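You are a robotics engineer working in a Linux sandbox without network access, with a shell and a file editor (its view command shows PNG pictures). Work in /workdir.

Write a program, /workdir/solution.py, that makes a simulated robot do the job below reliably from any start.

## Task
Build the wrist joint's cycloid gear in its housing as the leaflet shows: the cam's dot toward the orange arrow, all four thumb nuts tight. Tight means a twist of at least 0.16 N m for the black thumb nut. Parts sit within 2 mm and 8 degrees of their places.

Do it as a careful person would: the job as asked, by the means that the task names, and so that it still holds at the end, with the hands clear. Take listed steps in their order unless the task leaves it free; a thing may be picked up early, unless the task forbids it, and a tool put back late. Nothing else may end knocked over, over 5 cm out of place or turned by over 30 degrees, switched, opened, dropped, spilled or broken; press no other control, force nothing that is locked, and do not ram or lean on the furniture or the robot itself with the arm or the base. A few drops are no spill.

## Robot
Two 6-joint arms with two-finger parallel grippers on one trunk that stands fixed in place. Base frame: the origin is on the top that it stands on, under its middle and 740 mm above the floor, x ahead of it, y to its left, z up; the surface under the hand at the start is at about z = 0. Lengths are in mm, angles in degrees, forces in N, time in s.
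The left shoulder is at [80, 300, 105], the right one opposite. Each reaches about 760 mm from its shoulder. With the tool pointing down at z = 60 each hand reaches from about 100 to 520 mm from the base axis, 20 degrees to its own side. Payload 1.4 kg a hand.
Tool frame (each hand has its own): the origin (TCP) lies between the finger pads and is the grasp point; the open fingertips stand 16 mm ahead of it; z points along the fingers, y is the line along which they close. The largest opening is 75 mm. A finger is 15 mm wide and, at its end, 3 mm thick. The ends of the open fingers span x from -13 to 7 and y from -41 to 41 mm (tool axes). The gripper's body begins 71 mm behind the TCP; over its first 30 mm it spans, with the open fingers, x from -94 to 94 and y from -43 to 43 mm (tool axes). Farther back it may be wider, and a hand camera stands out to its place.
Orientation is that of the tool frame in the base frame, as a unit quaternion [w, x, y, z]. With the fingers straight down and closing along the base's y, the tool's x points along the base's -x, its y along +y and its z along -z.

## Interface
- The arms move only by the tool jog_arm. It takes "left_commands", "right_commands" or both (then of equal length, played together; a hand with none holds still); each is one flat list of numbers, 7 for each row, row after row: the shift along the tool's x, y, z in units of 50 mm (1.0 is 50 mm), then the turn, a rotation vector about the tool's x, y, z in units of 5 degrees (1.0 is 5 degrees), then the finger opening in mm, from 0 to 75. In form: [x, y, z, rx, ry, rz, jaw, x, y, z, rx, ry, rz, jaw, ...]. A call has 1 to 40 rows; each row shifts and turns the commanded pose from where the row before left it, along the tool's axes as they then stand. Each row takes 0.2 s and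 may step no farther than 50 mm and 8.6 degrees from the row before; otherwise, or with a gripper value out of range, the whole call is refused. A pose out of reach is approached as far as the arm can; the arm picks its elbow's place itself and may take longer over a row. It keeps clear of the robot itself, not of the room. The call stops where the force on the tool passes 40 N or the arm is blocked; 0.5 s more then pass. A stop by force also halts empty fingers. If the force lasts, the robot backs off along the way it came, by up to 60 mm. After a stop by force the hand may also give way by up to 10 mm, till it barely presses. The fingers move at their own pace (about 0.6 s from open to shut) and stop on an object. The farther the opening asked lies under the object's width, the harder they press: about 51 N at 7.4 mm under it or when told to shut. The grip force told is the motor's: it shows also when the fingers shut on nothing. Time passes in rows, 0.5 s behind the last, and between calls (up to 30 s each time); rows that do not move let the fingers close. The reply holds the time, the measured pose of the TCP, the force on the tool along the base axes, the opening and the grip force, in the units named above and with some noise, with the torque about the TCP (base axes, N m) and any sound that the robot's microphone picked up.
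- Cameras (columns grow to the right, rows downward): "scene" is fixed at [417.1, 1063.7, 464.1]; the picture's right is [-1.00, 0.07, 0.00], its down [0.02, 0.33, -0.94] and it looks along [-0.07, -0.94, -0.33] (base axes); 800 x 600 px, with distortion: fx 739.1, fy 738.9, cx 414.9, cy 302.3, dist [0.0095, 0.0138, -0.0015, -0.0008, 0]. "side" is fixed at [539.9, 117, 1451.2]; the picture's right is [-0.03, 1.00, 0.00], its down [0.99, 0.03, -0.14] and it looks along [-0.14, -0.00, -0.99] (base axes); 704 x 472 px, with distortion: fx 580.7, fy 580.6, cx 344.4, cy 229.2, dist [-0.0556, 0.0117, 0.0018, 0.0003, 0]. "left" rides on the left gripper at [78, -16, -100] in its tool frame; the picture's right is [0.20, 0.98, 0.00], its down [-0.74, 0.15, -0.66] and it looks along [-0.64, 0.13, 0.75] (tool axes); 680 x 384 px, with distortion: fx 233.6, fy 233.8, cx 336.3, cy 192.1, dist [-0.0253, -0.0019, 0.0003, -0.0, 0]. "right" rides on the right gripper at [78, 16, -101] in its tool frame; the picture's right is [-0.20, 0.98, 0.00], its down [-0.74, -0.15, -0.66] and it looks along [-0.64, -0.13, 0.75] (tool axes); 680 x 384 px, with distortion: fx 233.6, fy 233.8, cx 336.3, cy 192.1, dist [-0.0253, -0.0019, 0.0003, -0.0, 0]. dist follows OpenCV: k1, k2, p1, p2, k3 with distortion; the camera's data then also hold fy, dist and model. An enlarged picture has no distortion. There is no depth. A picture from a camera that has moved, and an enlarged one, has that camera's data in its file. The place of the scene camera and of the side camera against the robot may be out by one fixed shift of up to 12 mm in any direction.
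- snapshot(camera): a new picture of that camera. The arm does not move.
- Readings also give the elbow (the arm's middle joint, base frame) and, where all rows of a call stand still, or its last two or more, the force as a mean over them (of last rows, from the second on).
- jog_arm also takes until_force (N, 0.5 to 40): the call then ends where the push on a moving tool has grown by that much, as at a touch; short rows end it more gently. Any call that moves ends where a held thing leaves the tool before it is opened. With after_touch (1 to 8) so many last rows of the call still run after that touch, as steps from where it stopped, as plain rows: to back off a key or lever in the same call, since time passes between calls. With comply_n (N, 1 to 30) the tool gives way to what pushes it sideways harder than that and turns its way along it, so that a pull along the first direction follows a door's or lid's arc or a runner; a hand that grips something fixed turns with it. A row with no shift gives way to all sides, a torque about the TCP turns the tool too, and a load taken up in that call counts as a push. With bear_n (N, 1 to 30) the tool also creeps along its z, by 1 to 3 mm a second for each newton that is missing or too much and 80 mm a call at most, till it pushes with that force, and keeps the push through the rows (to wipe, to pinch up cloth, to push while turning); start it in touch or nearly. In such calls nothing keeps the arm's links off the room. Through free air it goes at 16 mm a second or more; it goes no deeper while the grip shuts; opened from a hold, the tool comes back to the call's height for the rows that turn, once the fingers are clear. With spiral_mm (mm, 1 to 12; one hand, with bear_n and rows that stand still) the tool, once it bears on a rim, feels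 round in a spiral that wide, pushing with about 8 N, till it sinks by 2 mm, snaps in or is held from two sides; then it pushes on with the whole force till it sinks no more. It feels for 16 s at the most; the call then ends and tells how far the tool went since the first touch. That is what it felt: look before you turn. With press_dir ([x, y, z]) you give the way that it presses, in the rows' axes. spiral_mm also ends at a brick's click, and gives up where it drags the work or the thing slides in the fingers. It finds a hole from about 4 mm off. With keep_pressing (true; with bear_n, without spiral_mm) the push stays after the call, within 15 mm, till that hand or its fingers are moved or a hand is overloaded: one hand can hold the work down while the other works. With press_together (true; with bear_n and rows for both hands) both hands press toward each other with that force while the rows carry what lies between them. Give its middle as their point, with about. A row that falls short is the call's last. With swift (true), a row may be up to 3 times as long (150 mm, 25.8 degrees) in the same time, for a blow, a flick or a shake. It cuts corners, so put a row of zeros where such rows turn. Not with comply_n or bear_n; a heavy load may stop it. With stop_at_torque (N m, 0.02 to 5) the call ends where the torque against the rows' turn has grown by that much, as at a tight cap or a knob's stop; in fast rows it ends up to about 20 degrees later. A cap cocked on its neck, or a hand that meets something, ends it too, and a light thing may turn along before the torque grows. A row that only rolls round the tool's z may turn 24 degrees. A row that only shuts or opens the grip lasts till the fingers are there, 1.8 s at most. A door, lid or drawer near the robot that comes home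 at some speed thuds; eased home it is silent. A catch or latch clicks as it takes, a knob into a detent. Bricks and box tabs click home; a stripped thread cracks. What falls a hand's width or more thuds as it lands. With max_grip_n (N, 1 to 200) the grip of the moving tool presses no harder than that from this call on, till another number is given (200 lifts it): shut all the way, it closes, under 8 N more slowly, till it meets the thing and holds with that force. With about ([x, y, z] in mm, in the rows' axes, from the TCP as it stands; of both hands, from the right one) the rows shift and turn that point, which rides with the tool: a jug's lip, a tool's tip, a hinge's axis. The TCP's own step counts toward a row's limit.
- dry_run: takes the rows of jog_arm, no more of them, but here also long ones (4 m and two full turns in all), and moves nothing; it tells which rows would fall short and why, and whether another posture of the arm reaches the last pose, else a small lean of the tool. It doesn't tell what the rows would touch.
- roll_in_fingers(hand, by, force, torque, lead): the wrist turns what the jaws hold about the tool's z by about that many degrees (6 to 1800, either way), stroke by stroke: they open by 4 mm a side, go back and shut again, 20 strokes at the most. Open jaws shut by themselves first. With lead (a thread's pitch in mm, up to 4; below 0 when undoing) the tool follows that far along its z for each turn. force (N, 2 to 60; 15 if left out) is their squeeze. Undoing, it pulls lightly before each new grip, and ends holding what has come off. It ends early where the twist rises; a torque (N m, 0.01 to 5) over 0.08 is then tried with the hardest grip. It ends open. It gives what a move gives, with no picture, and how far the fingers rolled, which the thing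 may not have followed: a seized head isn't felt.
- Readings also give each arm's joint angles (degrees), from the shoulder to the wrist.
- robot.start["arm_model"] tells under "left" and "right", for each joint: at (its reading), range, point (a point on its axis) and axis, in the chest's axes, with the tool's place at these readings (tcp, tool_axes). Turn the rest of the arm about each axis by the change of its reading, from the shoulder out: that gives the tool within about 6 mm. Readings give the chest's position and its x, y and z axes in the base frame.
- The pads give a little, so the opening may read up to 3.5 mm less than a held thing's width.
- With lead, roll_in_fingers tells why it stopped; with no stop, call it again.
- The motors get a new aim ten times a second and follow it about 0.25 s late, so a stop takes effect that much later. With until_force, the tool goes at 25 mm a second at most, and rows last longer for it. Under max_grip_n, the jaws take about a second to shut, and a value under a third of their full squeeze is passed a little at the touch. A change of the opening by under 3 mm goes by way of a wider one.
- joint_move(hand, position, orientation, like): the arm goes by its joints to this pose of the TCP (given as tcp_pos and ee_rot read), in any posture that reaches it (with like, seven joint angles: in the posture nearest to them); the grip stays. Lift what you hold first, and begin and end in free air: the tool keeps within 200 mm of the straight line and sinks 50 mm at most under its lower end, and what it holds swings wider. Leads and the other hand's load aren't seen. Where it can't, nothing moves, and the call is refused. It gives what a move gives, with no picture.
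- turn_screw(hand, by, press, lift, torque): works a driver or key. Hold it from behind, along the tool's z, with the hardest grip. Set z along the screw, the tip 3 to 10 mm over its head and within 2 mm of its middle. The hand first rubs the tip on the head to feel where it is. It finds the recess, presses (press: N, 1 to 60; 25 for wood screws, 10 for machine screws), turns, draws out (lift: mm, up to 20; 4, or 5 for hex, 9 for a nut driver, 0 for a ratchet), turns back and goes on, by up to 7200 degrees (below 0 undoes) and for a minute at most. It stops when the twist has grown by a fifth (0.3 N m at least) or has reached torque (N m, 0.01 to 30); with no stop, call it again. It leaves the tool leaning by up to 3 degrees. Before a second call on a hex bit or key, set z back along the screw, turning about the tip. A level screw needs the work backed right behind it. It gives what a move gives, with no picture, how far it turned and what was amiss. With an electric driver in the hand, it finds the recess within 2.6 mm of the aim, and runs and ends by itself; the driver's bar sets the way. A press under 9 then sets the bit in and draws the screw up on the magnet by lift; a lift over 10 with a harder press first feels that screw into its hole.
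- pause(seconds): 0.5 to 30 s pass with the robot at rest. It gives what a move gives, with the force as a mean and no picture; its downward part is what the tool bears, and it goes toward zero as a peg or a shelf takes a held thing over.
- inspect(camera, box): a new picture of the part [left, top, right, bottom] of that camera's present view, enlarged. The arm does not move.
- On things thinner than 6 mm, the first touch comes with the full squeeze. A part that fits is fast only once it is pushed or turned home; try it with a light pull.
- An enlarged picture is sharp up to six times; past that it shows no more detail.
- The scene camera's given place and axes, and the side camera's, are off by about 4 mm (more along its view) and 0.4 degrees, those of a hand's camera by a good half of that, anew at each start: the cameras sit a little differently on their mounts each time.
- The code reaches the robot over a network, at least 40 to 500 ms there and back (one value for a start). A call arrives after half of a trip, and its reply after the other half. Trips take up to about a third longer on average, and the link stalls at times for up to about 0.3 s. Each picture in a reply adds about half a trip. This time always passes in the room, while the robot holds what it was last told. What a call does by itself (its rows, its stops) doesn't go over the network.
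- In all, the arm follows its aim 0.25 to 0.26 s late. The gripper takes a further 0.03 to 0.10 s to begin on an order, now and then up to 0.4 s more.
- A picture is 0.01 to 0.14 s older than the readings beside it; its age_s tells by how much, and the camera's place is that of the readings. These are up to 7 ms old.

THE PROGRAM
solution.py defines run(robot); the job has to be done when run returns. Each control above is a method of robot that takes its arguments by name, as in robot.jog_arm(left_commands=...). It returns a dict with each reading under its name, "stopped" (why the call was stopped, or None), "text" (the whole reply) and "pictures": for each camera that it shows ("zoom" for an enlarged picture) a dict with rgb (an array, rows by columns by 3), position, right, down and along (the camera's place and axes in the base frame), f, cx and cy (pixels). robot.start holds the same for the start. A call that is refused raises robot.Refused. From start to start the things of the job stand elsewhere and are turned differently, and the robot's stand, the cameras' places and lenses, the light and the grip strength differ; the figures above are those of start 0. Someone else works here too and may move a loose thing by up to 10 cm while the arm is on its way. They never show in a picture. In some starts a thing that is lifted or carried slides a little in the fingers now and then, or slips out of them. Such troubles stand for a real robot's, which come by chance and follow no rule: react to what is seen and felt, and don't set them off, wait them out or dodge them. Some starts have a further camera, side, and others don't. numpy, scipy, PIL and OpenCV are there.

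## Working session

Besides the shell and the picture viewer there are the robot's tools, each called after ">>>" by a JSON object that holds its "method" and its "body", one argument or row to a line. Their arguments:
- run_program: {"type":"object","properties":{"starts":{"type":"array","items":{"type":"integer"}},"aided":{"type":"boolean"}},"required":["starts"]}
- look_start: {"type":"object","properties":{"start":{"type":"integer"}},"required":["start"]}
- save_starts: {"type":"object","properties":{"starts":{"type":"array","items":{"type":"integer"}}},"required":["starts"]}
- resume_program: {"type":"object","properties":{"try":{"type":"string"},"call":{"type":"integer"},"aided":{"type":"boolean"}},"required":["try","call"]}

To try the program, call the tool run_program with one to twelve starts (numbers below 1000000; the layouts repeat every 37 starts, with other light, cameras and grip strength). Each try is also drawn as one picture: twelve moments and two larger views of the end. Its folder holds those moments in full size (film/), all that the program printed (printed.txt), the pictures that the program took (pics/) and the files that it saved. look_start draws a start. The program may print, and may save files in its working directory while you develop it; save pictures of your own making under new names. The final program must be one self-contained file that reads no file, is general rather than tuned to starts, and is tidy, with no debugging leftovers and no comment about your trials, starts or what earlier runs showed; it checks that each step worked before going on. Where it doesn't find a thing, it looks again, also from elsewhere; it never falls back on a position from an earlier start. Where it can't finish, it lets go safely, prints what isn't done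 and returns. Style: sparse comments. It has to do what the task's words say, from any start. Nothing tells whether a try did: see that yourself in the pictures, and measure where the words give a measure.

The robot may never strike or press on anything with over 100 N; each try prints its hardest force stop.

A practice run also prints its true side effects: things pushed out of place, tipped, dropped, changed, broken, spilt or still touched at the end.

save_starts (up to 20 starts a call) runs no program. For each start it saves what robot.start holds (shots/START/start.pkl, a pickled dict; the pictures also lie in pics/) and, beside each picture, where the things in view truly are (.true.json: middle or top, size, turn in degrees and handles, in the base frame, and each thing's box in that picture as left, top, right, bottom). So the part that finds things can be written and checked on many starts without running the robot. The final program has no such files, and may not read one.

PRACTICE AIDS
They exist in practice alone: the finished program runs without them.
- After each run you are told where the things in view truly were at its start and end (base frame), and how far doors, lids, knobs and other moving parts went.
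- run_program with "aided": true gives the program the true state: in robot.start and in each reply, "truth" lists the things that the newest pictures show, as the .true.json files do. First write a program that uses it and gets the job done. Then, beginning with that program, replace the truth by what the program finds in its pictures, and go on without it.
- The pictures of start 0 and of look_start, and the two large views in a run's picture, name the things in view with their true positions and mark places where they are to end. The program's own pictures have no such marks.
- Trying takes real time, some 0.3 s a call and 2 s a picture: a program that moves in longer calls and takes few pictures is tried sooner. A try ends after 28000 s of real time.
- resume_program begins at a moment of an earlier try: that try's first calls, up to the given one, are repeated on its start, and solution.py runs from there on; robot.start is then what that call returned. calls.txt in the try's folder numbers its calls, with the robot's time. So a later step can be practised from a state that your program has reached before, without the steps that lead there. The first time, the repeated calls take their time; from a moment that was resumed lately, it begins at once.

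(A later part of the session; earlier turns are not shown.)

```bash
cd /workdir; cat mod/45_arm.py mod/50_sight.py mod/60_room.py
```

```text
# ---------------------------------------------------------------- one arm

class Arm:
    """Joint angles are those of the motors; poses are true ones, by way of the calibration."""

    # Doubts about the joints' zeros, the foot's place and the camera's seat.
    DOUBT = np.r_[np.array([3, 2, 3, 4, 4, 3]) * DEG, 12, 12, 12, [0.3 * DEG] * 3, 2.3, 2.3, 3.5]

    def __init__(self, robot, name):
        self.robot, self.name, self.side = robot, name, 1 if name == "left" else -1
        self.foot = np.array([60.0, 300.0 * self.side, 0.0])
        self.read(robot.start)
        self.lens = Picture(robot.start["pictures"][name])
        self.told_mount = inv(self.told) @ self.lens.told
        self.aim, self.jaw = self.told, 75.0
        self.error = np.zeros(15)
        self.sightings, self.fingertips = [], None
        self.certainty = np.eye(15)
        self.load = self.hold = self.first_hold = None
        self.tone = None
        self.drags = [0.06]  # twists that the joints' friction showed while a nut ran free
        self.rest = np.array([-10 * self.side, -20, 65, 85, 0, 0]) * DEG

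    def read(self, reply):
        w, x, y, z = reply[self.name + "_ee_rot"]
        self.told = shift(*reply[self.name + "_tcp_pos"])
        self.told[:3, :3] = Rotation.from_quat([x, y, z, w]).as_matrix()
        angles = np.array(reply[self.name + "_joint angles"], float) * DEG
        rough = (angles[[0, 1, 3, 4, 5, 6]] - [0, 0, 0, 0, np.pi / 2, 0]) * np.where([1, 0, 0, 0, 1, 1], -self.side, 1)
        exact = solve(self.told, self.foot)
        self.q = exact if abs(exact - rough).max() < 0.5 * DEG else rough
        self.width = float(reply[self.name + "_grip_width"])
        self.force = np.array(reply[self.name + "_force"], float)
        self.torque = np.array(reply[self.name + "_torque"], float)
        self.reply = reply  #dev

    def frames(self, q, error=None):
        error = self.error if error is None else error
        return frames(q + error[:6], self.foot + error[6:9])

    def tool(self, q=None):
        return self.frames(self.q if q is None else q)[..., 6, :, :]

    def mount(self, error=None):
        return self.told_mount @ motion((self.error if error is None else error)[9:])

    def camera(self, q=None, error=None):
        return self.frames(self.q if q is None else q, error)[..., 6, :, :] @ self.mount(error)

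    def true_foot(self):
        """Where the foot stands, given that the TCP is read about right in front of it."""
        return self.tool(READY)[:3, 3] - frames(READY, np.zeros(3))[6, :3, 3]

    def true_joints(self, q):
        return solve(self.tool(q), self.true_foot())

    def joints(self, T, spare=0.0):
        """The joint angles for tool poses; NaN where one is out of reach or nearer than spare to a limit."""
        q = solve(T, self.foot + self.error[6:9]) - self.error[:6]
        elbow = np.minimum(q[..., 2], solve(T, self.true_foot())[..., 2])
        with np.errstate(invalid="ignore"):
            fine = ((q > LOWEST + spare) & (q < HIGHEST - spare)).all(-1) & (elbow > 20 * DEG + 3 * spare)
        return np.where(fine[..., None], q, np.nan)

    def strain(self, q):
        """Grows from zero as the elbow nears straight or the wrist nears the foot's axis; there readings mislead."""
        elbow = np.minimum(q[..., 2], np.nan_to_num(self.true_joints(q)[..., 2]))
        wrist = self.frames(q)[..., 4, :2, 3]
        out = np.minimum(norm(wrist - self.true_foot()[:2], axis=-1), norm(wrist - self.foot[:2], axis=-1))
        return np.maximum((56 * DEG - elbow) / (12 * DEG), (110 - out) / 35).clip(0)

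    def aimed(self):
        q = solve(self.aim, self.foot)
        return self.q if np.isnan(q).any() else q

    def held_pose(self):
        return self.tool() @ self.hold

    def cargo(self):
        return (self.load.kind.shape, self.hold) if self.load else None

    def holds(self):
        return self.width > self.jaw + 3.3

    def calibrate(self, housing):
        """Fits the arm's errors to all that its camera has seen of the housing and the fingertips."""
        q = np.array([s[0] for s in self.sightings])
        seen = np.array([s[1] for s in self.sightings])
        whiten = np.array([s[2] for s in self.sightings])

        def misfit(error):
            gaps = inv(housing) @ self.camera(q, error) @ seen
            steps = np.c_[Rotation.from_matrix(gaps[:, :3, :3]).as_rotvec(), gaps[:, :3, 3]]
            rest = [error / self.DOUBT]
            if self.fingertips is not None:
                rest.append(apply(self.mount(error), self.fingertips) / 0.25)
            return np.r_[np.einsum("nij,nj->ni", whiten, steps).ravel(), np.concatenate(rest)]

        for round_ in range(5):
            gaps = misfit(self.error)
            J = np.array([misfit(self.error + step * 1e-4) - gaps for step in np.diag(self.DOUBT)]).T / 1e-4
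            weight = np.ones(len(gaps))
            if round_ > 1:
                weight[:6 * len(q)] = np.repeat(1 / (1 + (gaps[:6 * len(q)].reshape(-1, 6) ** 2).sum(1) / 20), 6)
            self.certainty = J.T @ (J * weight[:, None])
            self.error = self.error - self.DOUBT * np.linalg.solve(self.certainty, J.T @ (weight * gaps))
        self.chi = norm(gaps[:6 * len(q)].reshape(-1, 6), axis=1)  #dev

    def learn(self, fit, housing):
        """Takes in a sighting of the housing from where the arm stands."""
        seen = inv(self.camera()) @ fit.pose
        lever = apply(inv(fit.pose), self.frames(self.q)[4, :3, 3])
        sway = np.r_[np.eye(3), np.cross(lever, np.eye(3)).T] * 0.08 * DEG
        doubt = np.linalg.inv(fit.information + 1e-6 * np.eye(6)) + sway @ sway.T + np.diag([0, 0, 0, 0.1, 0.1, 0.1])
        self.sightings.append((self.q, seen, np.linalg.inv(np.linalg.cholesky(doubt))))
        self.calibrate(housing)

    # ---- pictures

    def picture(self, reply, name):
        picture = Picture(reply["pictures"][name])
        told = picture.told @ inv(self.told_mount)
        q = solve(told, self.foot)
        if abs(q - self.q).max() < 3 * DEG:
            self.told, self.q = told, q
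        picture.place = self.camera()
        picture.hand = (hand_shape(self.width - 1.2 * bool(self.load)), inv(self.mount()))
        picture.jaw = self.width - 1.2 * bool(self.load)  #dev
        return picture

    def snapshot(self):
        return self.picture(self.robot.snapshot(camera=self.name), self.name)

    def zoom(self, points):
        """An enlarged picture that takes in these points."""
        size = np.array([self.lens.width, self.lens.height])
        uv = self.lens.pixels(apply(inv(self.camera()), points)).clip(0, size)
        half = size * np.clip((np.ptp(uv, axis=0) / size).max(), 1 / 6, 1) / 2
        middle = np.clip((uv.min(0) + uv.max(0)) / 2, half, size - half)
        box = np.rint(np.r_[middle - half, middle + half]).astype(int).tolist()
        return self.picture(self.robot.inspect(camera=self.name, box=box), "zoom")

    # ---- moves

    def rows(self, path):
        """The rows that lead the commanded pose through these joint angles, and where they end."""
        poses = np.r_[[self.aim], frames(np.array(path), self.foot)[:, 6]]
        steps = np.array([step_of(T) for T in inv(poses[:-1]) @ poses[1:]])
        rows = np.c_[steps[:, 3:] / 50, steps[:, :3] / DEG / 5, np.full(len(steps), self.jaw)]
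        return rows.ravel().tolist(), poses[-1]

    def play(self, path):
        """Runs through joint angles, a row for each."""
        for first in range(0, len(path), 40):
            rows, end = self.rows(path[first:first + 40])
            _before = (self.aimed(), self.q)  #dev
            try:
                reply = self.robot.jog_arm(**{self.name + "_commands": rows})
            except self.robot.Refused as refusal:
                raise Trouble(f"a move was refused: {refusal}")
            self.read(reply)
            self.aim = end
            odd(reply); rec(what="move", arm=self.name, before=_before, path=np.array(path[first:first + 40]), q=self.q, force=self.force, torque=self.torque, load=self.load and self.load.kind.name, jaw=self.jaw, width=self.width)  #dev
            if reply["stopped"] or "out of reach" in reply["text"]:
                self.aim_anew(reply)
                raise Trouble(f"the {self.name} arm was stopped: {reply['stopped'] or 'out of reach'}")

    def aim_anew(self, reply):
        """After a call was cut short, sets the commanded pose to a known one."""
        self.aim = self.told
        wanted = shift(z=3) @ self.told
        try:
            self.read(self.robot.joint_move(hand=self.name, position=wanted[:3, 3].tolist(),
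                                            orientation=np.roll(Rotation.from_matrix(wanted[:3, :3]).as_quat(), 1).tolist(),
                                            like=list(reply[self.name + "_joint angles"])))
            self.aim = wanted
            odd(self.reply); log("ANEW", (self.aimed() - self.q) / DEG)  #dev
        except self.robot.Refused as refusal:
            print(f"the {self.name} arm stays as it is: {refusal}")

    def trim_aim(self):
        """In free air, takes up any sideways drift between the commanded pose and the one reckoned."""
        self.aim = shift(*0.5 * (self.told - self.aim)[:2, 3]) @ self.aim

    def paced(self, corners, pace):
        """Joint angles along straight joint moves, at most pace mm a row, with a soft start and end."""
        fine = np.vstack([corners[:1]] + [np.linspace(a, b, 3 + int(abs(b - a).max() / DEG))[1:]
                                          for a, b in zip(corners, corners[1:])])
        T = frames(fine, self.foot)[:, 6]
        turned = Rotation.from_matrix((inv(T[:-1]) @ T[1:])[:, :3, :3]).magnitude()
        cost = np.maximum(norm(np.diff(T[:, :3, 3], axis=0), axis=1), turned / DEG * 5.6) / pace
        # The readings' error may change only slowly, or the true joints fall behind.
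        cost = np.fmax(cost, abs(np.diff(self.true_joints(fine) - fine, axis=0)).max(1) / (0.7 * DEG))
        cost = np.maximum(cost, abs(np.diff(fine[:, 2])) / (2 * DEG) * (self.strain(fine)[1:] - 0.7))
        cost = np.r_[0, np.cumsum(cost + 1e-9)]
        for count in range(1, 999):
            strides = np.minimum(np.minimum(np.arange(count), np.arange(count)[::-1]) * 0.35 + 0.35, 1)
            if strides.sum() >= cost[-1]:
                break
        marks = np.cumsum(strides) / strides.sum() * cost[-1]
        return np.array([np.interp(marks, cost, column) for column in fine.T]).T

    def move(self, corners, pace=45.0):
        self.play(self.paced(np.vstack([self.aimed(), corners]), pace))

    def steer(self, goal, pace=14.0, lead=0.0):
        """Aims the tool straight at a pose."""
        start = self.tool()
        step = step_of(inv(start) @ goal)
        path = self.joints(np.array([start @ motion(step * t) for t in np.linspace(0, 1, 7)[1:]]))
        if np.isnan(path[-1]).any():
            raise Trouble(f"the {self.name} arm cannot reach there")
        self.move(np.clip(path[~np.isnan(path[:, 0])] + lead, LOWEST - DEG, HIGHEST + DEG), pace)
        log("    steer", (goal - start)[:3, 3], "->", (self.tool() - goal)[:3, 3], "lag", (self.aimed() - self.q) / DEG, self.force)  #dev

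    def nudge(self, goal, pace=14.0):
        """Steers with the aim as far ahead as the joints now lag."""
        self.steer(goal, pace, np.clip(self.aimed() - self.q, -2 * DEG, 2 * DEG))

    def settle(self, goal, within=0.5, point=(0, 0, 8)):
        """Nudges the aim till the readings put a point of the tool where the goal has it."""
        wanted = self.joints(goal)
        for _ in range(3):
            miss = apply(goal, point) - apply(self.tool(), point)
            if norm(miss * (1, 1, 0.6)) < within or np.isnan(wanted).any():
                return
            self.move([np.clip(self.aimed() + 0.8 * (wanted - self.q), LOWEST - DEG, HIGHEST + DEG)])
            log("    settle", miss, "->", apply(goal, point) - apply(self.tool(), point))  #dev

    def grip(self, opening):
        self.jaw = float(np.clip(opening, 0, 75))
        self.play([self.aimed()])


# ---------------------------------------------------------------- colours

def chroma(picture):
    """Per pixel: log of red over green, log of green over blue, log of green."""
    if "chroma" not in picture.cache:
        red, green, blue = cv2.split(np.log(cv2.GaussianBlur(picture.rgb.astype("f"), (0, 0), 0.8) + 8))
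        picture.cache["chroma"] = np.dstack([red - green, green - blue, green])
    return picture.cache["chroma"]


def pixel_grid(picture, step):
    return np.mgrid[step // 2:picture.height:step, step // 2:picture.width:step].transpose(1, 2, 0)[..., ::-1]


def table_tone(picture):
    """The chroma of the blue table top, which tells this camera's colour cast."""
    uv = pixel_grid(picture, 6).reshape(-1, 2)
    spots = picture.on_level(uv, 0)
    values = chroma(picture)[uv[:, 1], uv[:, 0]]
    values = values[(norm(spots[:, :2] - (300, 0), axis=1) < 450) & (values[:, 2] > 4.1)]
    usual = np.array([-0.15, -0.17])
    values = values[norm(values[:, :2] - usual, axis=1) < 0.18]
    if len(values) < 60:
        return np.r_[usual, 4.8]
    seeds = values[::len(values) // 60, :2]
    near = norm(values[:, :2] - seeds[:, None], axis=2) < 0.03
    return np.median(values[near[(near.sum(1) * np.exp(-12 * seeds.sum(1))).argmax()]], axis=0)


def colours(picture, tone):
    warm, yellow, light = cv2.split((chroma(picture) - tone).astype("f"))
    grey = (abs(warm - 0.13) < 0.13) & (abs(yellow - 0.13) < 0.15)
    return {"table": (abs(warm) < 0.06) & (abs(yellow) < 0.07) & (light > -0.7),
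            "gold": (yellow > 0.33) & (yellow > 1.4 * warm) & (warm > 0.14),
            "orange": (warm > 0.36) & (yellow > 0.5 * warm) & (yellow < 1.35 * warm),
            "red": (warm > 0.27) & (yellow < 0.55 * warm),
            "blue": (warm < -0.08) & (yellow < -0.09),
            "black": grey & (light < -0.55),
            "white": grey & (warm > 0.1) & (light > 0.05)}


def patches(mask, least=4):
    """The connected patches of a mask: their centres, their areas and a rim of pixels round each."""
    count, labels, stats, centres = cv2.connectedComponentsWithStats(mask.astype("u1"))
    for k in range(1, count):
        left, top, width, height, area = stats[k]
        if area >= least:
            window = np.s_[max(top - 7, 0):top + height + 7, max(left - 7, 0):left + width + 7]
            away = cv2.distanceTransform((labels[window] != k).astype("u1"), cv2.DIST_L2, 3)
            rim = np.zeros(mask.shape, bool)
            rim[window] = (away > 3) & (away < 7)
            yield centres[k], area, rim


def stands_out(picture, tone, kind, pose, others):
    """Whether a part fitted on the table has its own colour inside its outline, and table round it."""
    masks = colours(picture, tone)
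    hull = cv2.convexHull(outline(picture, kind.shape, pose, others)[1].astype(np.int32))
    inside = cv2.fillConvexPoly(np.zeros(picture.rgb.shape[:2], "u1"), hull, 1)
    depth = (cv2.distanceTransform(inside, cv2.DIST_L2, 3) - cv2.distanceTransform(1 - inside, cv2.DIST_L2, 3))
    depth /= np.sqrt(inside.sum()) + 1
    core, ring = depth > 0.055, abs(depth + 0.17) < 0.085
    v, u = np.nonzero(ring)
    if not core.any() or len(u) == 0:
        return False
    table = masks["table"][v, u][::5][unhidden(picture, picture.on_level(np.c_[u, v][::5], 1), others)]
    contrast = masks[kind.colour][core].mean() - masks[kind.colour][ring].mean()
    return contrast > {BEARING: 0.1, COVER: 0.2}.get(kind, 0.35) and table.sum() > 0.55 * len(table)


def housing_guesses(picture):
    """Poses of the housing that put its arrow on an orange patch, the likeliest first."""
    masks = colours(picture, table_tone(picture))
    found = []
    for centre, area, rim in patches(masks["orange"], 3):
        spot = picture.on_level([centre], PLATE_HEIGHT)[0]
        ray = apply(inv(picture.place), spot)
        size = area * ray[2] ** 3 / picture.f ** 2 / (picture.place[2, 3] - PLATE_HEIGHT)
        if 8 < size < 200 and norm(spot[:2]) < 750 and masks["white"][rim].mean() > 0.25:
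            poses = [upright(*spot, yaw) @ shift(-51.5) for yaw in np.arange(0, 360, 4) * DEG]
            found += scan(picture, HOUSING, poses, 12, size=70)[:2]
    return sorted(found, key=lambda item: -item[0])


# ---------------------------------------------------------------- what stands where

class Room:
    def __init__(self, arms):
        self.arms = arms
        self.housing = None
        self.leaflet = None
        self.things = []

    def loose(self, kind=None):
        held = [arm.load for arm in self.arms]
        return [t for t in self.things if t.seat is None and t not in held and kind in (None, t.kind)]

    def built(self, kind=None):
        return [t for t in self.things if t.seat is not None and kind in (None, t.kind)]

    def balls(self, arm, q, jaw, load=None):
        """The centres and radii of an arm's balls, with those of a (shape, hold) in its fingers."""
        balls = body_balls(arm.side, jaw)
        if load:
            points = apply(load[1], load[0].samples[::5, :3])
            balls = np.r_[balls, np.c_[np.full(len(points), 6), points, np.ones(len(points))]]
        links = arm.frames(q)[:, :, :3]
        centres = np.empty((len(q), len(balls), 3))
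        for link in range(1, 7):
            own = balls[:, 0] == link
            centres[:, own] = balls[own, 1:4] @ links[:, link, :, :3].swapaxes(1, 2) + links[:, link, None, :, 3]
        return centres, balls[:, 4], balls[:, 0]

    def arm_bulk(self, arm, links=range(7)):
        centres, radii, link = self.balls(arm, arm.q[None], arm.width)
        return solid([(x, y, r, z - r, z + r) for (x, y, z), r, k in zip(centres[0], radii, link)
                      if r > 9 and k in links])

    def fixtures(self):
        """The solids that stay put, each with its pose and the berth to give it."""
        found = [(shape, pose, 10) for shape, pose in POLE]
        found += [(ARM_FOOT, shift(*arm.true_foot()[:2]), 4) for arm in self.arms]
        if self.housing is not None:
            found += [(WALL, self.housing, 5), (HOUSING_FOOT, self.housing, 0)]
            unseen = [self.housing @ LEAFLET_PLACE @ shift(x, -10) for x in (-70, 70)]
            found += [(LEAFLET, pose, 1) for pose in (unseen if self.leaflet is None else [self.leaflet])]
        return found

    def screens(self, arm, but=None, near=None, parts=True):
        """What may hide a thing from an arm's camera, besides its own hand; near a point, only what stands there."""
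        found = [(shape, pose) for shape, pose, _ in self.fixtures()]
        if near is None:
            found += [(self.arm_bulk(other, range(3 if other is arm else 7)), np.eye(4)) for other in self.arms]
        found += [(t.kind.shape, t.pose) for t in self.things if parts and t is not but and t is not arm.load
                  and (near is None or norm(t.middle() - near) < 150 + t.kind.radius)]
        if arm.load and arm.load is not but:
            found.append((arm.load.kind.shape, arm.held_pose()))
        return found + [(HOUSING, self.housing)] * (self.housing is not None and but is not HOUSING)

    def clearance(self, arm, q, jaw, load=None, enough=60.0):
        """How far the arm keeps from everything, for each row of joint angles; the other arm is at rest."""
        centres, radii, link = self.balls(arm, np.atleast_2d(q), jaw, load)
        gaps = np.minimum(centres[..., 2] - radii, enough)
        solids = [(shape, pose, berth, None) for shape, pose, berth in self.fixtures()]
        solids += [(t.kind.shape, t.pose, 0, t.kind.radius + t.kind.height) for t in self.things if t is not arm.load]
        if self.housing is not None:
            solids.append((HOUSING, self.housing, 0, 105))
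        for shape, pose, berth, bound in solids:
            if bound:
                near = norm(centres - pose[:3, 3], axis=-1) - radii - bound < gaps.min(1, keepdims=True)
            else:
                near = np.broadcast_to(radii > 3 if shape is WALL else link > 1, gaps.shape)
            rows, columns = np.nonzero(near)
            if len(rows):
                away = distance_to(shape, apply(inv(pose), centres[near])) - radii[columns] - berth
                gaps[near] = np.minimum(gaps[near], away)
        big = radii > 7
        other = self.arms[arm is self.arms[0]]
        there, sizes, _ = self.balls(other, other.rest[None], 75)
        for mine, theirs, size, berth in ((big, there[:, sizes > 7], sizes[sizes > 7], 20),
                                          (big & (link == 6), centres[:, link < 3], radii[link < 3], 0)):
            apart = norm(centres[:, mine, None] - theirs[:, None], axis=-1) - radii[mine, None] - size - berth
            gaps[:, mine] = np.minimum(gaps[:, mine], apart.min(-1))
        return gaps.min(1)

    def route(self, arm, goal, berth, rng):
        """Corners of a short way in joint space that keeps a berth, less only near its ends."""
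        load, jaw = arm.cargo(), max(arm.jaw, arm.width)
        ends = np.array([arm.aimed(), goal])
        end_gaps = self.clearance(arm, ends, jaw, load)
        end_tools = arm.tool(ends)
        weights = np.array([1, 1, 0.8, 0.7, 0.6, 0.5])

        def free(q):
            away = norm(arm.tool(q)[:, None, :3, 3] - end_tools[:, :3, 3], axis=-1)
            needed = np.minimum(berth, (end_gaps - 1 - 0.15 * end_gaps.clip(0) + 0.08 * away).min(1))
            return self.clearance(arm, q, jaw, load, enough=berth + 1) >= needed

        def passable(a, b):
            return free(np.linspace(a, b, 3 + int(norm((b - a) * weights) / DEG / 1.2))).all()

        if passable(*ends):
            return ends[1:]
        raised = np.vstack([arm.joints(shift(z=rise) @ end_tools @ spin(1, -lean * DEG))
                            for rise, lean in ((30, 0), (60, 0), (60, 12), (110, 15), (170, 30))])
        nodes = np.r_[ends, raised[~np.isnan(raised[:, 0])]]
        checked = {}
        for spread in (0.1, 0.25, 0.5):
            blend = rng.random((40, 1))
            extra = ends[0] + blend * (ends[1] - ends[0])
            extra[:, 1:4] += rng.random((40, 1)) * (READY[1:4] - extra[:, 1:4])
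            extra = np.clip(extra + rng.normal(0, spread, extra.shape), LOWEST, HIGHEST)
            extra = extra[(arm.strain(extra) < 0.5) & (extra[:, 1:4].sum(1) < 3.6)]
            nodes = np.r_[nodes, extra[free(extra)]]
            lengths = norm((nodes[:, None] - nodes) * weights, axis=-1) + 0.05
            for _ in range(60):
                for edge, good in checked.items():
                    if not good:
                        lengths[edge] = lengths[edge[::-1]] = np.inf
                before = dijkstra(lengths, indices=1, return_predecessors=True)[1]
                if before[0] < 0:
                    break
                way = [0]
                while way[-1] != 1:
                    way.append(before[way[-1]])
                for edge in zip(way, way[1:]):
                    if edge not in checked:
                        checked[edge] = passable(*nodes[list(edge)])
                    if not checked[edge]:
                        break
                else:
                    return nodes[way[1:]]
        raise Trouble(f"no free way for the {arm.name} arm")
```

```bash
cd /workdir; cat mod/70_eyes.py
```

```text
# ---------------------------------------------------------------- getting about and looking

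# Spots of the table in the housing's frame; a row of them runs close along each edge of its plate.
TABLE_CELLS = np.array([(x, y, -PLATE_HEIGHT) for x in range(-660, 661, 22) for y in range(-462, 353, 22)])


def cage(pose, radius, height):
    """Points round an upright cylinder."""
    return apply(pose, np.c_[np.tile(ring_of(8, radius), (2, 1)), np.repeat([0, height], 8)])


def tilted(pose, angle):
    return [pose @ spin(0, a * angle) @ spin(1, b * angle) for a in (0, -1, 1) for b in (0, -1, 1)]


def merit(fit):
    return fit.quality * fit.count / (fit.count + 15)


def best_fit(picture, shape, guesses, spread, reach, others=(), expected=None):
    fits = [refine([picture], shape, pose, spread, reach, others, expected) for _, pose in guesses]
    return max(fits, key=merit, default=Fit(np.eye(4)))


def fit_resting(picture, kind, spot, tilt, span, others):
    """The best fit of a part that rests on the table at this tilt, up to span from the spot."""
    lying = 0 < tilt < np.pi
    turns = np.arange(0, 360 / kind.folds, 90 if lying else min(12, 130 / kind.radius)) if kind.folds else [0]
    poses = [kind.resting(spot, tilt, heading * DEG, turn * DEG)
             for heading in (range(0, 360, 15) if lying else [0]) for turn in turns]
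    fits = [Fit(np.eye(4))]
    for _, pose in scan(picture, kind.shape, poses, span, others, size=50 + kind.radius * 1.5, keep=2)[:6 if lying else 4]:
        ray = kind.middle(pose) - picture.place[:3, 3]
        pose = shift(*-ray * kind.lowest(pose) / ray[2]) @ pose
        vertical = np.outer(pose[2, :3], pose[2, :3])
        doubt = block_diag(0.006 ** 2 * np.eye(3) + 0.02 * (vertical + np.outer(UP, UP)), 64 * np.eye(3) - 60 * vertical)
        fits.append(refine([picture], kind.shape, pose, doubt, 1 + kind.radius / 25, others))
    fit = max(fits, key=merit)
    axis = fit.pose[:3, 2]
    level = kind.resting((0, 0), tilt, np.arctan2(axis[1], axis[0]) if lying else 0.0)
    level = level @ spin(2, yaw_of(inv(level) @ fit.pose))
    fit.pose = shift(*kind.middle(fit.pose) - kind.middle(level)) @ level
    return fit


def climb(picture, shape, guesses, span, others):
    """Improves guesses by trying ever smaller turns of them and steps along the line of sight."""
    for step in (1.0, 1.0, 0.6, 0.35):
        better = []
        for _, pose in guesses:
            toward = unit(pose[:3, 3] - picture.place[:3, 3])
            poses = [pose] + [shift(*toward * way * 9 * step) @ pose for way in (-1, 1)]
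            poses += [pose @ spin(axis, way * 3 * DEG * step) for axis in range(3) for way in (-1, 1)]
            better.append(scan(picture, shape, poses, span * step, others, size=110 / step ** 0.6)[:1])
        guesses = sum(better, [])
    return guesses


def fit_fallen(picture, kind, middle, span, others):
    """The best fit of a part that may lie in any way, with its middle up to span from the line of sight to a point."""
    step = 20 if kind.radius < 20 else 14
    most = {ROLLER: 90, BEARING: 90, DISC: 45, COVER: 45}.get(kind, 180)
    turns = np.arange(0, 360 / kind.folds, 90 if kind is CAM else 1000 / (kind.radius + 40)) if kind.folds else [0]
    poses = [upright(*middle, heading) @ spin(1, tilt) @ upright(0, 0, -kind.height / 2, turn * DEG - heading)
             for tilt in np.linspace(0, most, round(most / step) + 1) * DEG
             for heading in np.linspace(0, 2 * np.pi, int(360 * np.sin(tilt) / step) + 1, endpoint=False) for turn in turns]
    guesses = scan(picture, kind.shape, poses, span, others, size=50 + kind.radius)[:10]
    guesses = climb(picture, kind.shape, guesses, 2 + kind.radius / 8, others)
    return best_fit(picture, kind.shape, guesses, [0.15, 0.15, 0.15, 6, 6, 6], 1 + kind.radius / 25, others)


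def well_seen(picture, kind, fit):
    return fit.count > 0.45 * len(kind.shape.edges(apply(inv(fit.pose), picture.place[:3, 3]))[0])


class Scout:
    """Moves the arms through free air, calibrates them and keeps the map of the room."""

    def __init__(self, robot):
        self.arms = [Arm(robot, name) for name in ("left", "right")]
        self.room = Room(self.arms)
        self.rng = np.random.default_rng(0)
        self.cells = TABLE_CELLS
        self.looks = np.zeros(len(self.cells))
        self.bare = np.zeros(len(self.cells), bool)
        self.dismissed = []
        self.fallen = []

    def go(self, arm, q, berth=22.0):
        for other in self.arms:
            if other is not arm and abs(other.aimed() - other.rest).max() > DEG:
                other.move(self.room.route(other, other.rest, 25.0, self.rng))
        arm.move(self.room.route(arm, q, berth, self.rng))

    def viewpoints(self, arm, count, berth, lowest=100.0):
        """Random postures in free air with the camera looking down."""
        low, high = np.array([[-125, -45, 60, 35, -30, -110], [125, 60, 135, 84, 30, 110]]) * DEG
        q = self.rng.uniform(low, high, (count, 6))
        tools, cameras = arm.tool(q), arm.camera(q)
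        fine = (tools[:, 2, 3] > lowest) & (tools[:, 2, 3] < 300) & (cameras[:, 2, 2] < -0.4) & (tools[:, 0, 3] > -30)
        fine[fine] = arm.strain(q[fine]) == 0
        return q[fine], lambda some: self.room.clearance(arm, some, 75, enough=berth + 1) >= berth

    def in_view(self, arm, q, points, jaw=75, screens=()):
        """For each posture, which points the camera has in its picture, clear of the hand and the screens."""
        back, eyes = inv(arm.tool(q)), arm.camera(q)[:, :3, 3]
        local = points @ back[:, :3, :3].swapaxes(1, 2) + back[:, None, :3, 3]
        seen = apply(inv(arm.mount()), local)
        shown = arm.lens.inside(arm.lens.pixels(seen), 12) & (seen[..., 2] > 50)
        for shape, pose in [(hand_shape(jaw), np.eye(4))] + [arm.cargo()] * bool(arm.load):
            shown[shown] = ~shape.hides(apply(inv(pose), local[shown]), apply(inv(pose), arm.mount()[:3, 3]))
        for shape, pose in screens:
            eye, point = np.nonzero(shown)
            shown[shown] = ~shape.hides(apply(inv(pose), points)[point], apply(inv(pose), eyes)[eye])
        return shown

    def vantage(self, arm, tool, points, screens, share):
        """The nearest posture, with the tool turned as given, from which that share of the points shows."""
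        steps = np.array([(0, 0, z) for z in (0, 35, 80)]
                         + [(*step, z) for far in (25, 50, 90) for step in ring_of(8, far) for z in (0, 35, 80)])
        steps = steps[np.argsort(norm(steps, axis=1))]
        best = (-np.inf, arm.joints(tool))
        for step, q in zip(steps, arm.joints(shift(*steps.T) @ tool, 2 * DEG)):
            score = share - 0.002 * norm(step)
            if score <= best[0]:
                break
            if np.isnan(q).any() or (step.any() and self.room.clearance(arm, q, arm.jaw, arm.cargo())[0] < 7):
                continue
            score -= max(share - self.in_view(arm, q[None], points, arm.jaw, screens).mean(), 0)
            score -= 0.1 * max(arm.strain(q) - arm.strain(best[1]), 0)
            best = max(best, (score, q), key=lambda option: option[0])
        return best[1]

    def take_outlook(self, points, screens, spent=()):
        """Brings the arm that has the best close view of points near the housing there; spent are places to avoid."""
        options = []
        for arm in self.arms:
            q, clear = self.viewpoints(arm, 9000, 22.0)
            q = q[norm(arm.camera(q)[:, :3, 3] - points.mean(0), axis=1) < 340]
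            eyes = arm.camera(q)[:, :3, 3]
            score = 8 * self.in_view(arm, q, points, arm.jaw, screens).mean(1) - 0.3 * norm(q - arm.q, axis=1)
            score += 3 * self.in_view(arm, q, cage(self.room.housing, 60, 30), arm.jaw).mean(1)
            rays = eyes - points.mean(0)
            score += 2 * unit(rays)[:, 2] - norm(rays, axis=1) / 90
            for eye in spent:
                score -= 4 * np.exp(-(norm(eyes - eye, axis=1) / 110) ** 2)
            order = np.argsort(-score)[:80]
            options += [(score[k], arm, q[k]) for k in order[clear(q[order])][:1]] if len(q) else []
        if not options:
            raise Trouble("there is no view of the housing")
        _, arm, q = max(options, key=lambda option: option[0])
        self.go(arm, q)
        return arm

    # ---- the housing

    def fit_housing(self, arm, guess, span):
        """Finds the housing in an enlarged picture, up to span from the guess."""
        picture = arm.zoom(cage(guess @ shift(z=-12), 85 + 0.6 * span, 62))
        toward = unit(guess[:3, 3] - picture.place[:3, 3])
        others = POLE + [(t.kind.shape, t.pose) for t in self.room.built()]
        poses = [guess]
        if span > 20:
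            poses = [shift(*toward * far) @ pose @ spin(2, yaw * DEG)
                     for far in (0, -14, 14, -28, 28) for pose in tilted(guess, 5 * DEG) for yaw in (0, -5, 5)]
        guesses = climb(picture, HOUSING, scan(picture, HOUSING, poses, span, others)[:4], 8, others)
        fit = best_fit(picture, HOUSING, guesses, [0.1, 0.1, 0.1, 30, 30, 30], 3, others)
        log("housing", arm.name, fit.quality, fit.count, step_of(inv(guess) @ fit.pose) / [DEG, DEG, DEG, 1, 1, 1], show("housing", picture, (HOUSING, fit.pose, others)))  #dev
        return fit if fit.quality > 0.55 and fit.count > 200 else None

    def find_housing(self):
        for inward, lean in ((20, 0), (40, 0), (5, 0), (30, 15), (55, 10)):
            for arm in self.arms:
                self.go(arm, READY + np.array([-inward * arm.side, 0, 0, -lean, 0, 0]) * DEG)
                for _, guess in housing_guesses(arm.snapshot())[:2]:
                    fit = self.fit_housing(arm, guess, 35)
                    if fit and norm(apply(fit.pose, [51.5, 0, 0]) - apply(guess, [51.5, 0, 0])) < 75:
                        self.room.housing = upright(*fit.pose[:2, 3], PLATE_HEIGHT, yaw_of(fit.pose))
                        self.take_in(arm, fit)
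                        return arm
        raise Trouble("the housing was not found")

    def look_at_housing(self, arm, guess, doubt=1.0):
        """Where the housing shows from here; that takes up what the calibration leaves."""
        closed = bool(self.room.built(COVER))
        shape = CLOSED_HOUSING if closed else HOUSING
        others = [(t.kind.shape, t.pose) for t in self.room.built() if t.kind is NUT or not closed]
        if arm.load:
            others.append((arm.load.kind.shape, arm.held_pose()))
        picture = arm.zoom(cage(guess @ shift(z=-12), 80, 62))
        guesses = scan(picture, shape, [guess], 5 * doubt, others, size=200) + [(0, guess)]
        fit = best_fit(picture, shape, guesses, np.array([0.008, 0.008, 0.008, 2, 2, 2]) * doubt, 1.5, others, guess)
        log("  look", fit.quality, fit.count, step_of(inv(guess) @ fit.pose) / [DEG, DEG, DEG, 1, 1, 1], show("look", picture, (shape, fit.pose, others)))  #dev
        return fit.pose if fit.quality > 0.55 and fit.count > 30 else guess

    def take_in(self, arm, fit):
        """Learns from a sighting, then moves the room's frame so that the arms' feet are where they belong."""
        arm.learn(fit, self.room.housing)
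        known = [a for a in self.arms if a.sightings]
        for _ in range(3):
            rows, gaps = [], []
            for a in known:
                x, y, _ = a.true_foot()
                rows += [[1, 0, -y], [0, 1, x], [0, 0, 300]]
                gaps += [x - a.foot[0], y - a.foot[1], 300 * a.error[0]]
            x, y, yaw = -np.linalg.lstsq(np.array(rows), np.array(gaps), rcond=None)[0]
            self.room.housing = upright(x, y, 0, yaw) @ self.room.housing
            for a in known:
                a.error[6:9] = apply(upright(x, y, 0, yaw), a.foot + a.error[6:9]) - a.foot
                a.error[0] += yaw
                a.calibrate(self.room.housing)

    def find_fingertips(self, arm):
        tool = arm.tool()
        picture = arm.zoom(apply(tool, [(x, y, z) for x, z in ((16, 20), (-30, -12)) for y in (-52, 52)]))
        picture.hand = None
        guesses = scan(picture, FINGERTIPS, [tool @ shift(z=z) for z in (0, -3, 3)], 8, size=300)
        fit = best_fit(picture, FINGERTIPS, guesses, [0.006, 0.006, 0.006, 2.5, 2.5, 2.5], 1.2, expected=tool)
        log("tips", arm.name, fit.quality, (inv(tool) @ fit.pose)[:3, 3], show("tips", picture, (FINGERTIPS, fit.pose)))  #dev
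        if fit.quality > 0.75:
            arm.fingertips = (inv(picture.place) @ fit.pose)[:3, 3]

    def telling_view(self, arm):
        """The posture from which a look at the housing tells most about the arm's errors."""
        housing = self.room.housing
        q, clear = self.viewpoints(arm, 12000, 35.0 if len(arm.sightings) > 2 else 50.0, 125.0)
        eyes = arm.camera(q)[:, :3, 3] - housing[:3, 3]
        q = q[(norm(eyes, axis=1) < 430) & (unit(eyes)[:, 2] > 0.45)]
        q = q[self.in_view(arm, q, cage(housing, 72, 25)).mean(1) > 0.85][:250]
        q = q[clear(q)] if len(q) else q
        if len(q) == 0:
            raise Trouble(f"the {arm.name} camera has no view of the housing")
        seen = inv(arm.camera(q)) @ housing
        J = []
        for step in np.diag(arm.DOUBT):
            gaps = inv(housing) @ arm.camera(q, arm.error + 0.01 * step) @ seen
            J.append(np.c_[Rotation.from_matrix(gaps[:, :3, :3]).as_rotvec() / (0.2 * DEG), gaps[:, :3, 3] / 0.7] * 100)
        J = np.stack(J, -1)
        gain = np.linalg.slogdet(arm.certainty + J.swapaxes(1, 2) @ J)[1] * bool(arm.sightings)
        return q[(gain - 0.5 * norm(q - arm.q, axis=1) + self.rng.normal(0, 0.1, len(q))).argmax()]

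    def calibrate(self, arm):
        """Gives the wide pictures taken on the way, each with the joint angles it was taken at."""
        views = []
        for _ in range(14):
            if len(arm.sightings) >= 6:
                log("calib", arm.name, arm.error[:6] / DEG, arm.error[6:9], arm.error[9:12] / DEG, arm.error[12:], "chi", arm.chi)  #dev
                return views
            try:
                self.go(arm, self.telling_view(arm), 35.0)
            except Trouble:
                continue
            if arm.fingertips is None:
                self.find_fingertips(arm)
            span = (60, 35, 25, 16)[len(arm.sightings)] if len(arm.sightings) < 4 else 10
            fit = self.fit_housing(arm, self.room.housing, span)
            if fit:
                self.take_in(arm, fit)
                views.append((arm, arm.q, arm.snapshot()))
        raise Trouble(f"the {arm.name} arm could not be calibrated")

    def find_leaflet(self, views):
        pictures = []
        for arm, q, picture in views:
            picture.place = arm.camera(q)
            pictures.append(picture)
        others = [(HOUSING_BULK, self.room.housing), *POLE]
        usual = self.room.housing @ LEAFLET_PLACE

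        def match(pose):
            total = 0.0
            for picture in pictures:
                _, uv, normals = outline(picture, LEAFLET, pose, others)
                bins = np.rint(np.arctan2(normals[:, 1], normals[:, 0]) / np.pi * 12).astype(int) % 12
                u, v = np.rint(uv / 2 - 0.25).astype(int).T
                total += sum(picture.edge_maps(0.5)[b][y, x] - 0.15 for b, x, y in zip(bins, u, v))
            return total

        pose = usual
        for steps in ([shift(0, y) for y in range(-36, 37, 4)], [shift(x) for x in range(-100, 101, 4)]) * 2:
            pose = max((pose @ step for step in steps), key=match)
        fit = refine(pictures, LEAFLET, pose, [0.01, 0.01, 0.02, 10, 10, 5], 5, others)
        log("leaflet", fit.quality, fit.count, step_of(inv(usual) @ fit.pose) / [DEG, DEG, DEG, 1, 1, 1], show("leaf", pictures[-1], (LEAFLET, fit.pose, others)))  #dev
        if fit.quality > 0.4:
            self.room.leaflet = fit.pose

    def set_up(self):
        for arm in self.arms:
            arm.move([READY + [-10 * DEG * arm.side, 0, 0, 0, 0, 0], arm.rest])
        first = self.find_housing()
        self.find_leaflet(self.calibrate(first) + self.calibrate(self.arms[first is self.arms[0]]))
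        self.cells = apply(self.room.housing, TABLE_CELLS)

    # ---- loose parts

    def identify(self, arm, kinds, spot, span, but=None, fallen=True):
        """Looks closely at a spot of the table; gives the kind and pose of the part that is there."""
        radius, height = max(kind.radius for kind in kinds), max(kind.height for kind in kinds)
        picture = arm.zoom(cage(shift(*spot[:2]), radius + span + 3, height))
        others = self.room.screens(arm, but)
        best = (0.68, None, None)
        for tilt, kind in sorted(((tilt, kind) for kind in kinds for tilt in (0, *kind.lies)), key=lambda pair: pair[0]):
            if tilt and (best[0] > 0.93 or not fallen):
                break
            fit = fit_resting(picture, kind, spot, tilt * DEG, span, others)
            log("  ident", kind.name, tilt, fit.quality, fit.count, fit.pose[:3, 3], yaw_of(fit.pose) / DEG, show(kind.name + "_%d" % tilt, picture, (kind.shape, fit.pose, others)))  #dev
            if fit.quality - 0.04 * bool(tilt) > best[0] and well_seen(picture, kind, fit):
                if but or stands_out(picture, arm.tone, kind, fit.pose, others):
                    best = (fit.quality, kind, fit.pose)
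        return best[1:]

    def notice(self, arm):
        """Takes a wide picture and brings the map up to date with it."""
        picture, room = arm.snapshot(), self.room
        arm.tone = table_tone(picture)
        masks = colours(picture, arm.tone)
        gear = [(HOUSING_BULK, room.housing)] + [(t.kind.shape, t.pose) for t in room.built(COVER) + room.built(FLANGE)]
        grid = pixel_grid(picture, 4)
        spots = picture.on_level(grid.reshape(-1, 2), 6)
        eye = picture.place[:3, 3]
        near = (norm(spots - eye, axis=1) < min(620, 3.2 * eye[2])) & (spots[:, 0] > -220)

        def unhidden_by(screens, margin):
            mask = near.copy()
            mask[near] = unhidden(picture, spots[near], screens)
            mask = cv2.erode(mask.reshape(grid.shape[:2]).astype("u1"), np.ones((margin, margin), "u1"))
            return cv2.resize(mask, (picture.width, picture.height), interpolation=cv2.INTER_NEAREST) > 0

        def share(mask, points):
            uv = np.rint(picture.project(points)).astype(int)
            shown = picture.inside(uv, 4) & (apply(inv(picture.place), points)[..., 2] > 20)
            return shown & mask[uv[..., 1].clip(0, picture.height - 1), uv[..., 0].clip(0, picture.width - 1)]

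        clear = unhidden_by(room.screens(arm, HOUSING, parts=False), 3)
        free, up_to_gear = clear & unhidden_by(gear, 3), clear & unhidden_by(gear, 1)
        self.looks += share(clear, self.cells + 8 * UP) & unhidden(picture, self.cells + 8 * UP, gear)
        self.bare |= share(free & masks["table"], self.cells[:, None] + np.c_[ring_of(4, 9), [0, 16, 0, 16]]).all(1)
        for thing in room.loose():
            kind = thing.kind
            points = np.vstack([cage(thing.pose, kind.radius * part, kind.height * 0.9) for part in (0.3, 0.6, 0.85)])
            if thing.on_table() and share(free & masks["table"], points).mean() > 0.85:
                self.lose(thing)
        for colour in ("gold", "orange", "blue", "red", "black", "white"):
            kinds = [kind for kind in KINDS if kind.colour == colour and len(room.built(kind)) < len(kind.seats)]
            for centre, area, rim in patches(masks[colour] & (up_to_gear if colour in ("gold", "red") else free)):
                for kind in kinds[:1]:
                    spot = picture.on_level([centre], min(kind.height / 2, 9))[0]
                    ray = apply(inv(picture.place), spot)
                    size = area * ray[2] ** 3 / norm(ray) / picture.f ** 2 / (np.pi * kind.radius ** 2)
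                    if 0.07 < size < 3.5 and (masks["table"] & rim).sum() > 0.4 * (free & rim).sum():
                        self.examine(arm, kinds, spot)

    def examine(self, arm, kinds, spot):
        """Looks closely at a patch of colour, unless it is a known part or has twice turned out to be none."""
        colour = kinds[0].colour
        known = any(norm((t.middle() - spot)[:2]) < t.kind.radius * 0.9 + 7 for t in self.room.loose())
        if known or sum(c == colour and norm(s - spot) < 20 for c, s in self.dismissed) > 1:
            return
        fallen = any(kind in self.missing() for kind in kinds)
        kind, pose = self.identify(arm, kinds, spot, 8 + kinds[0].radius * 0.6, fallen=fallen)
        log("blob", colour, spot, kind and kind.name)  #dev
        if kind:
            self.enter(kind, pose)
        else:
            self.dismissed.append((colour, spot))

    def enter(self, kind, pose):
        """Puts a part on the map, in the stead of any that was thought to be there."""
        room = self.room
        for thing in room.loose():
            if norm((thing.middle() - kind.middle(pose))[:2]) < max(kind.radius, thing.kind.radius) * 0.65 + 4:
                room.things.remove(thing)
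        room.things.append(Thing(kind, shift(z=-kind.lowest(pose)) @ pose))

    def lose(self, thing):
        """Takes a part off the map, and with it what was known of the table round it."""
        log("LOST", thing.kind.name, thing.pose[:3, 3])  #dev
        self.room.things.remove(thing)
        if not thing.on_table() and norm((thing.middle() - self.room.housing[:3, 3])[:2]) < 150:
            self.fallen.append(thing.kind)
        away = norm((self.cells - thing.middle())[:, :2], axis=1)
        self.looks[away < 260] = self.looks[away < 260].clip(None, 0)
        self.looks[away < 130] = -1
        self.bare[away < 260] = False
        self.dismissed = [(colour, spot) for colour, spot in self.dismissed if colour != thing.kind.colour]

    def missing(self):
        return [kind for kind in KINDS if sum(t.kind is kind for t in self.room.things) < len(kind.seats)]

    def survey(self, done, views):
        """Looks over the table from new places till done() holds."""
        room = self.room
        screens = [(HOUSING_BULK, room.housing)] + [f[:2] for f in room.fixtures()]
        screens += [(t.kind.shape, t.pose) for t in room.built(COVER)]
        worth = np.exp(-((TABLE_CELLS[:, :2] / (520, 330)) ** 4).sum(1)) * (1 + 4 * (abs(TABLE_CELLS[:, :2]).max(1) < 90))
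        worth *= np.min([norm(self.cells - arm.foot, axis=1) for arm in self.arms], 0) < 780
        for shape, pose in screens:
            worth[distance_to(shape, apply(inv(pose), self.cells + UP)) < 0] = 0
        for _ in range(views):
            if done():
                return
            wanted = worth * 0.15 ** self.looks
            cells, counts = np.unique(self.rng.choice(len(wanted), 250, p=wanted / wanted.sum()), return_counts=True)
            points, options = self.cells[cells] + 8 * UP, []
            for arm in self.arms:
                q, clear = self.viewpoints(arm, 2500, 26.0)
                eyes = arm.camera(q)[:, :3, 3]
                near = norm(points - eyes[:, None], axis=-1) < 2.6 * eyes[:, 2:].clip(0, 210)
                gain = (near & self.in_view(arm, q, points, 75, screens)) @ counts / (4 + norm(q - arm.q, axis=1))
                order = np.argsort(-gain)[:60]
                options += [(gain[k], arm, q[k]) for k in order[clear(q[order])][:1]]
            _, arm, q = max(options, key=lambda option: option[0], default=(0, arm, arm.rest))
            try:
                self.go(arm, q)
            except Trouble:
                continue
            self.notice(arm)
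            log("survey", arm.name, q / DEG, [k.name for k in self.missing()])  #dev
```

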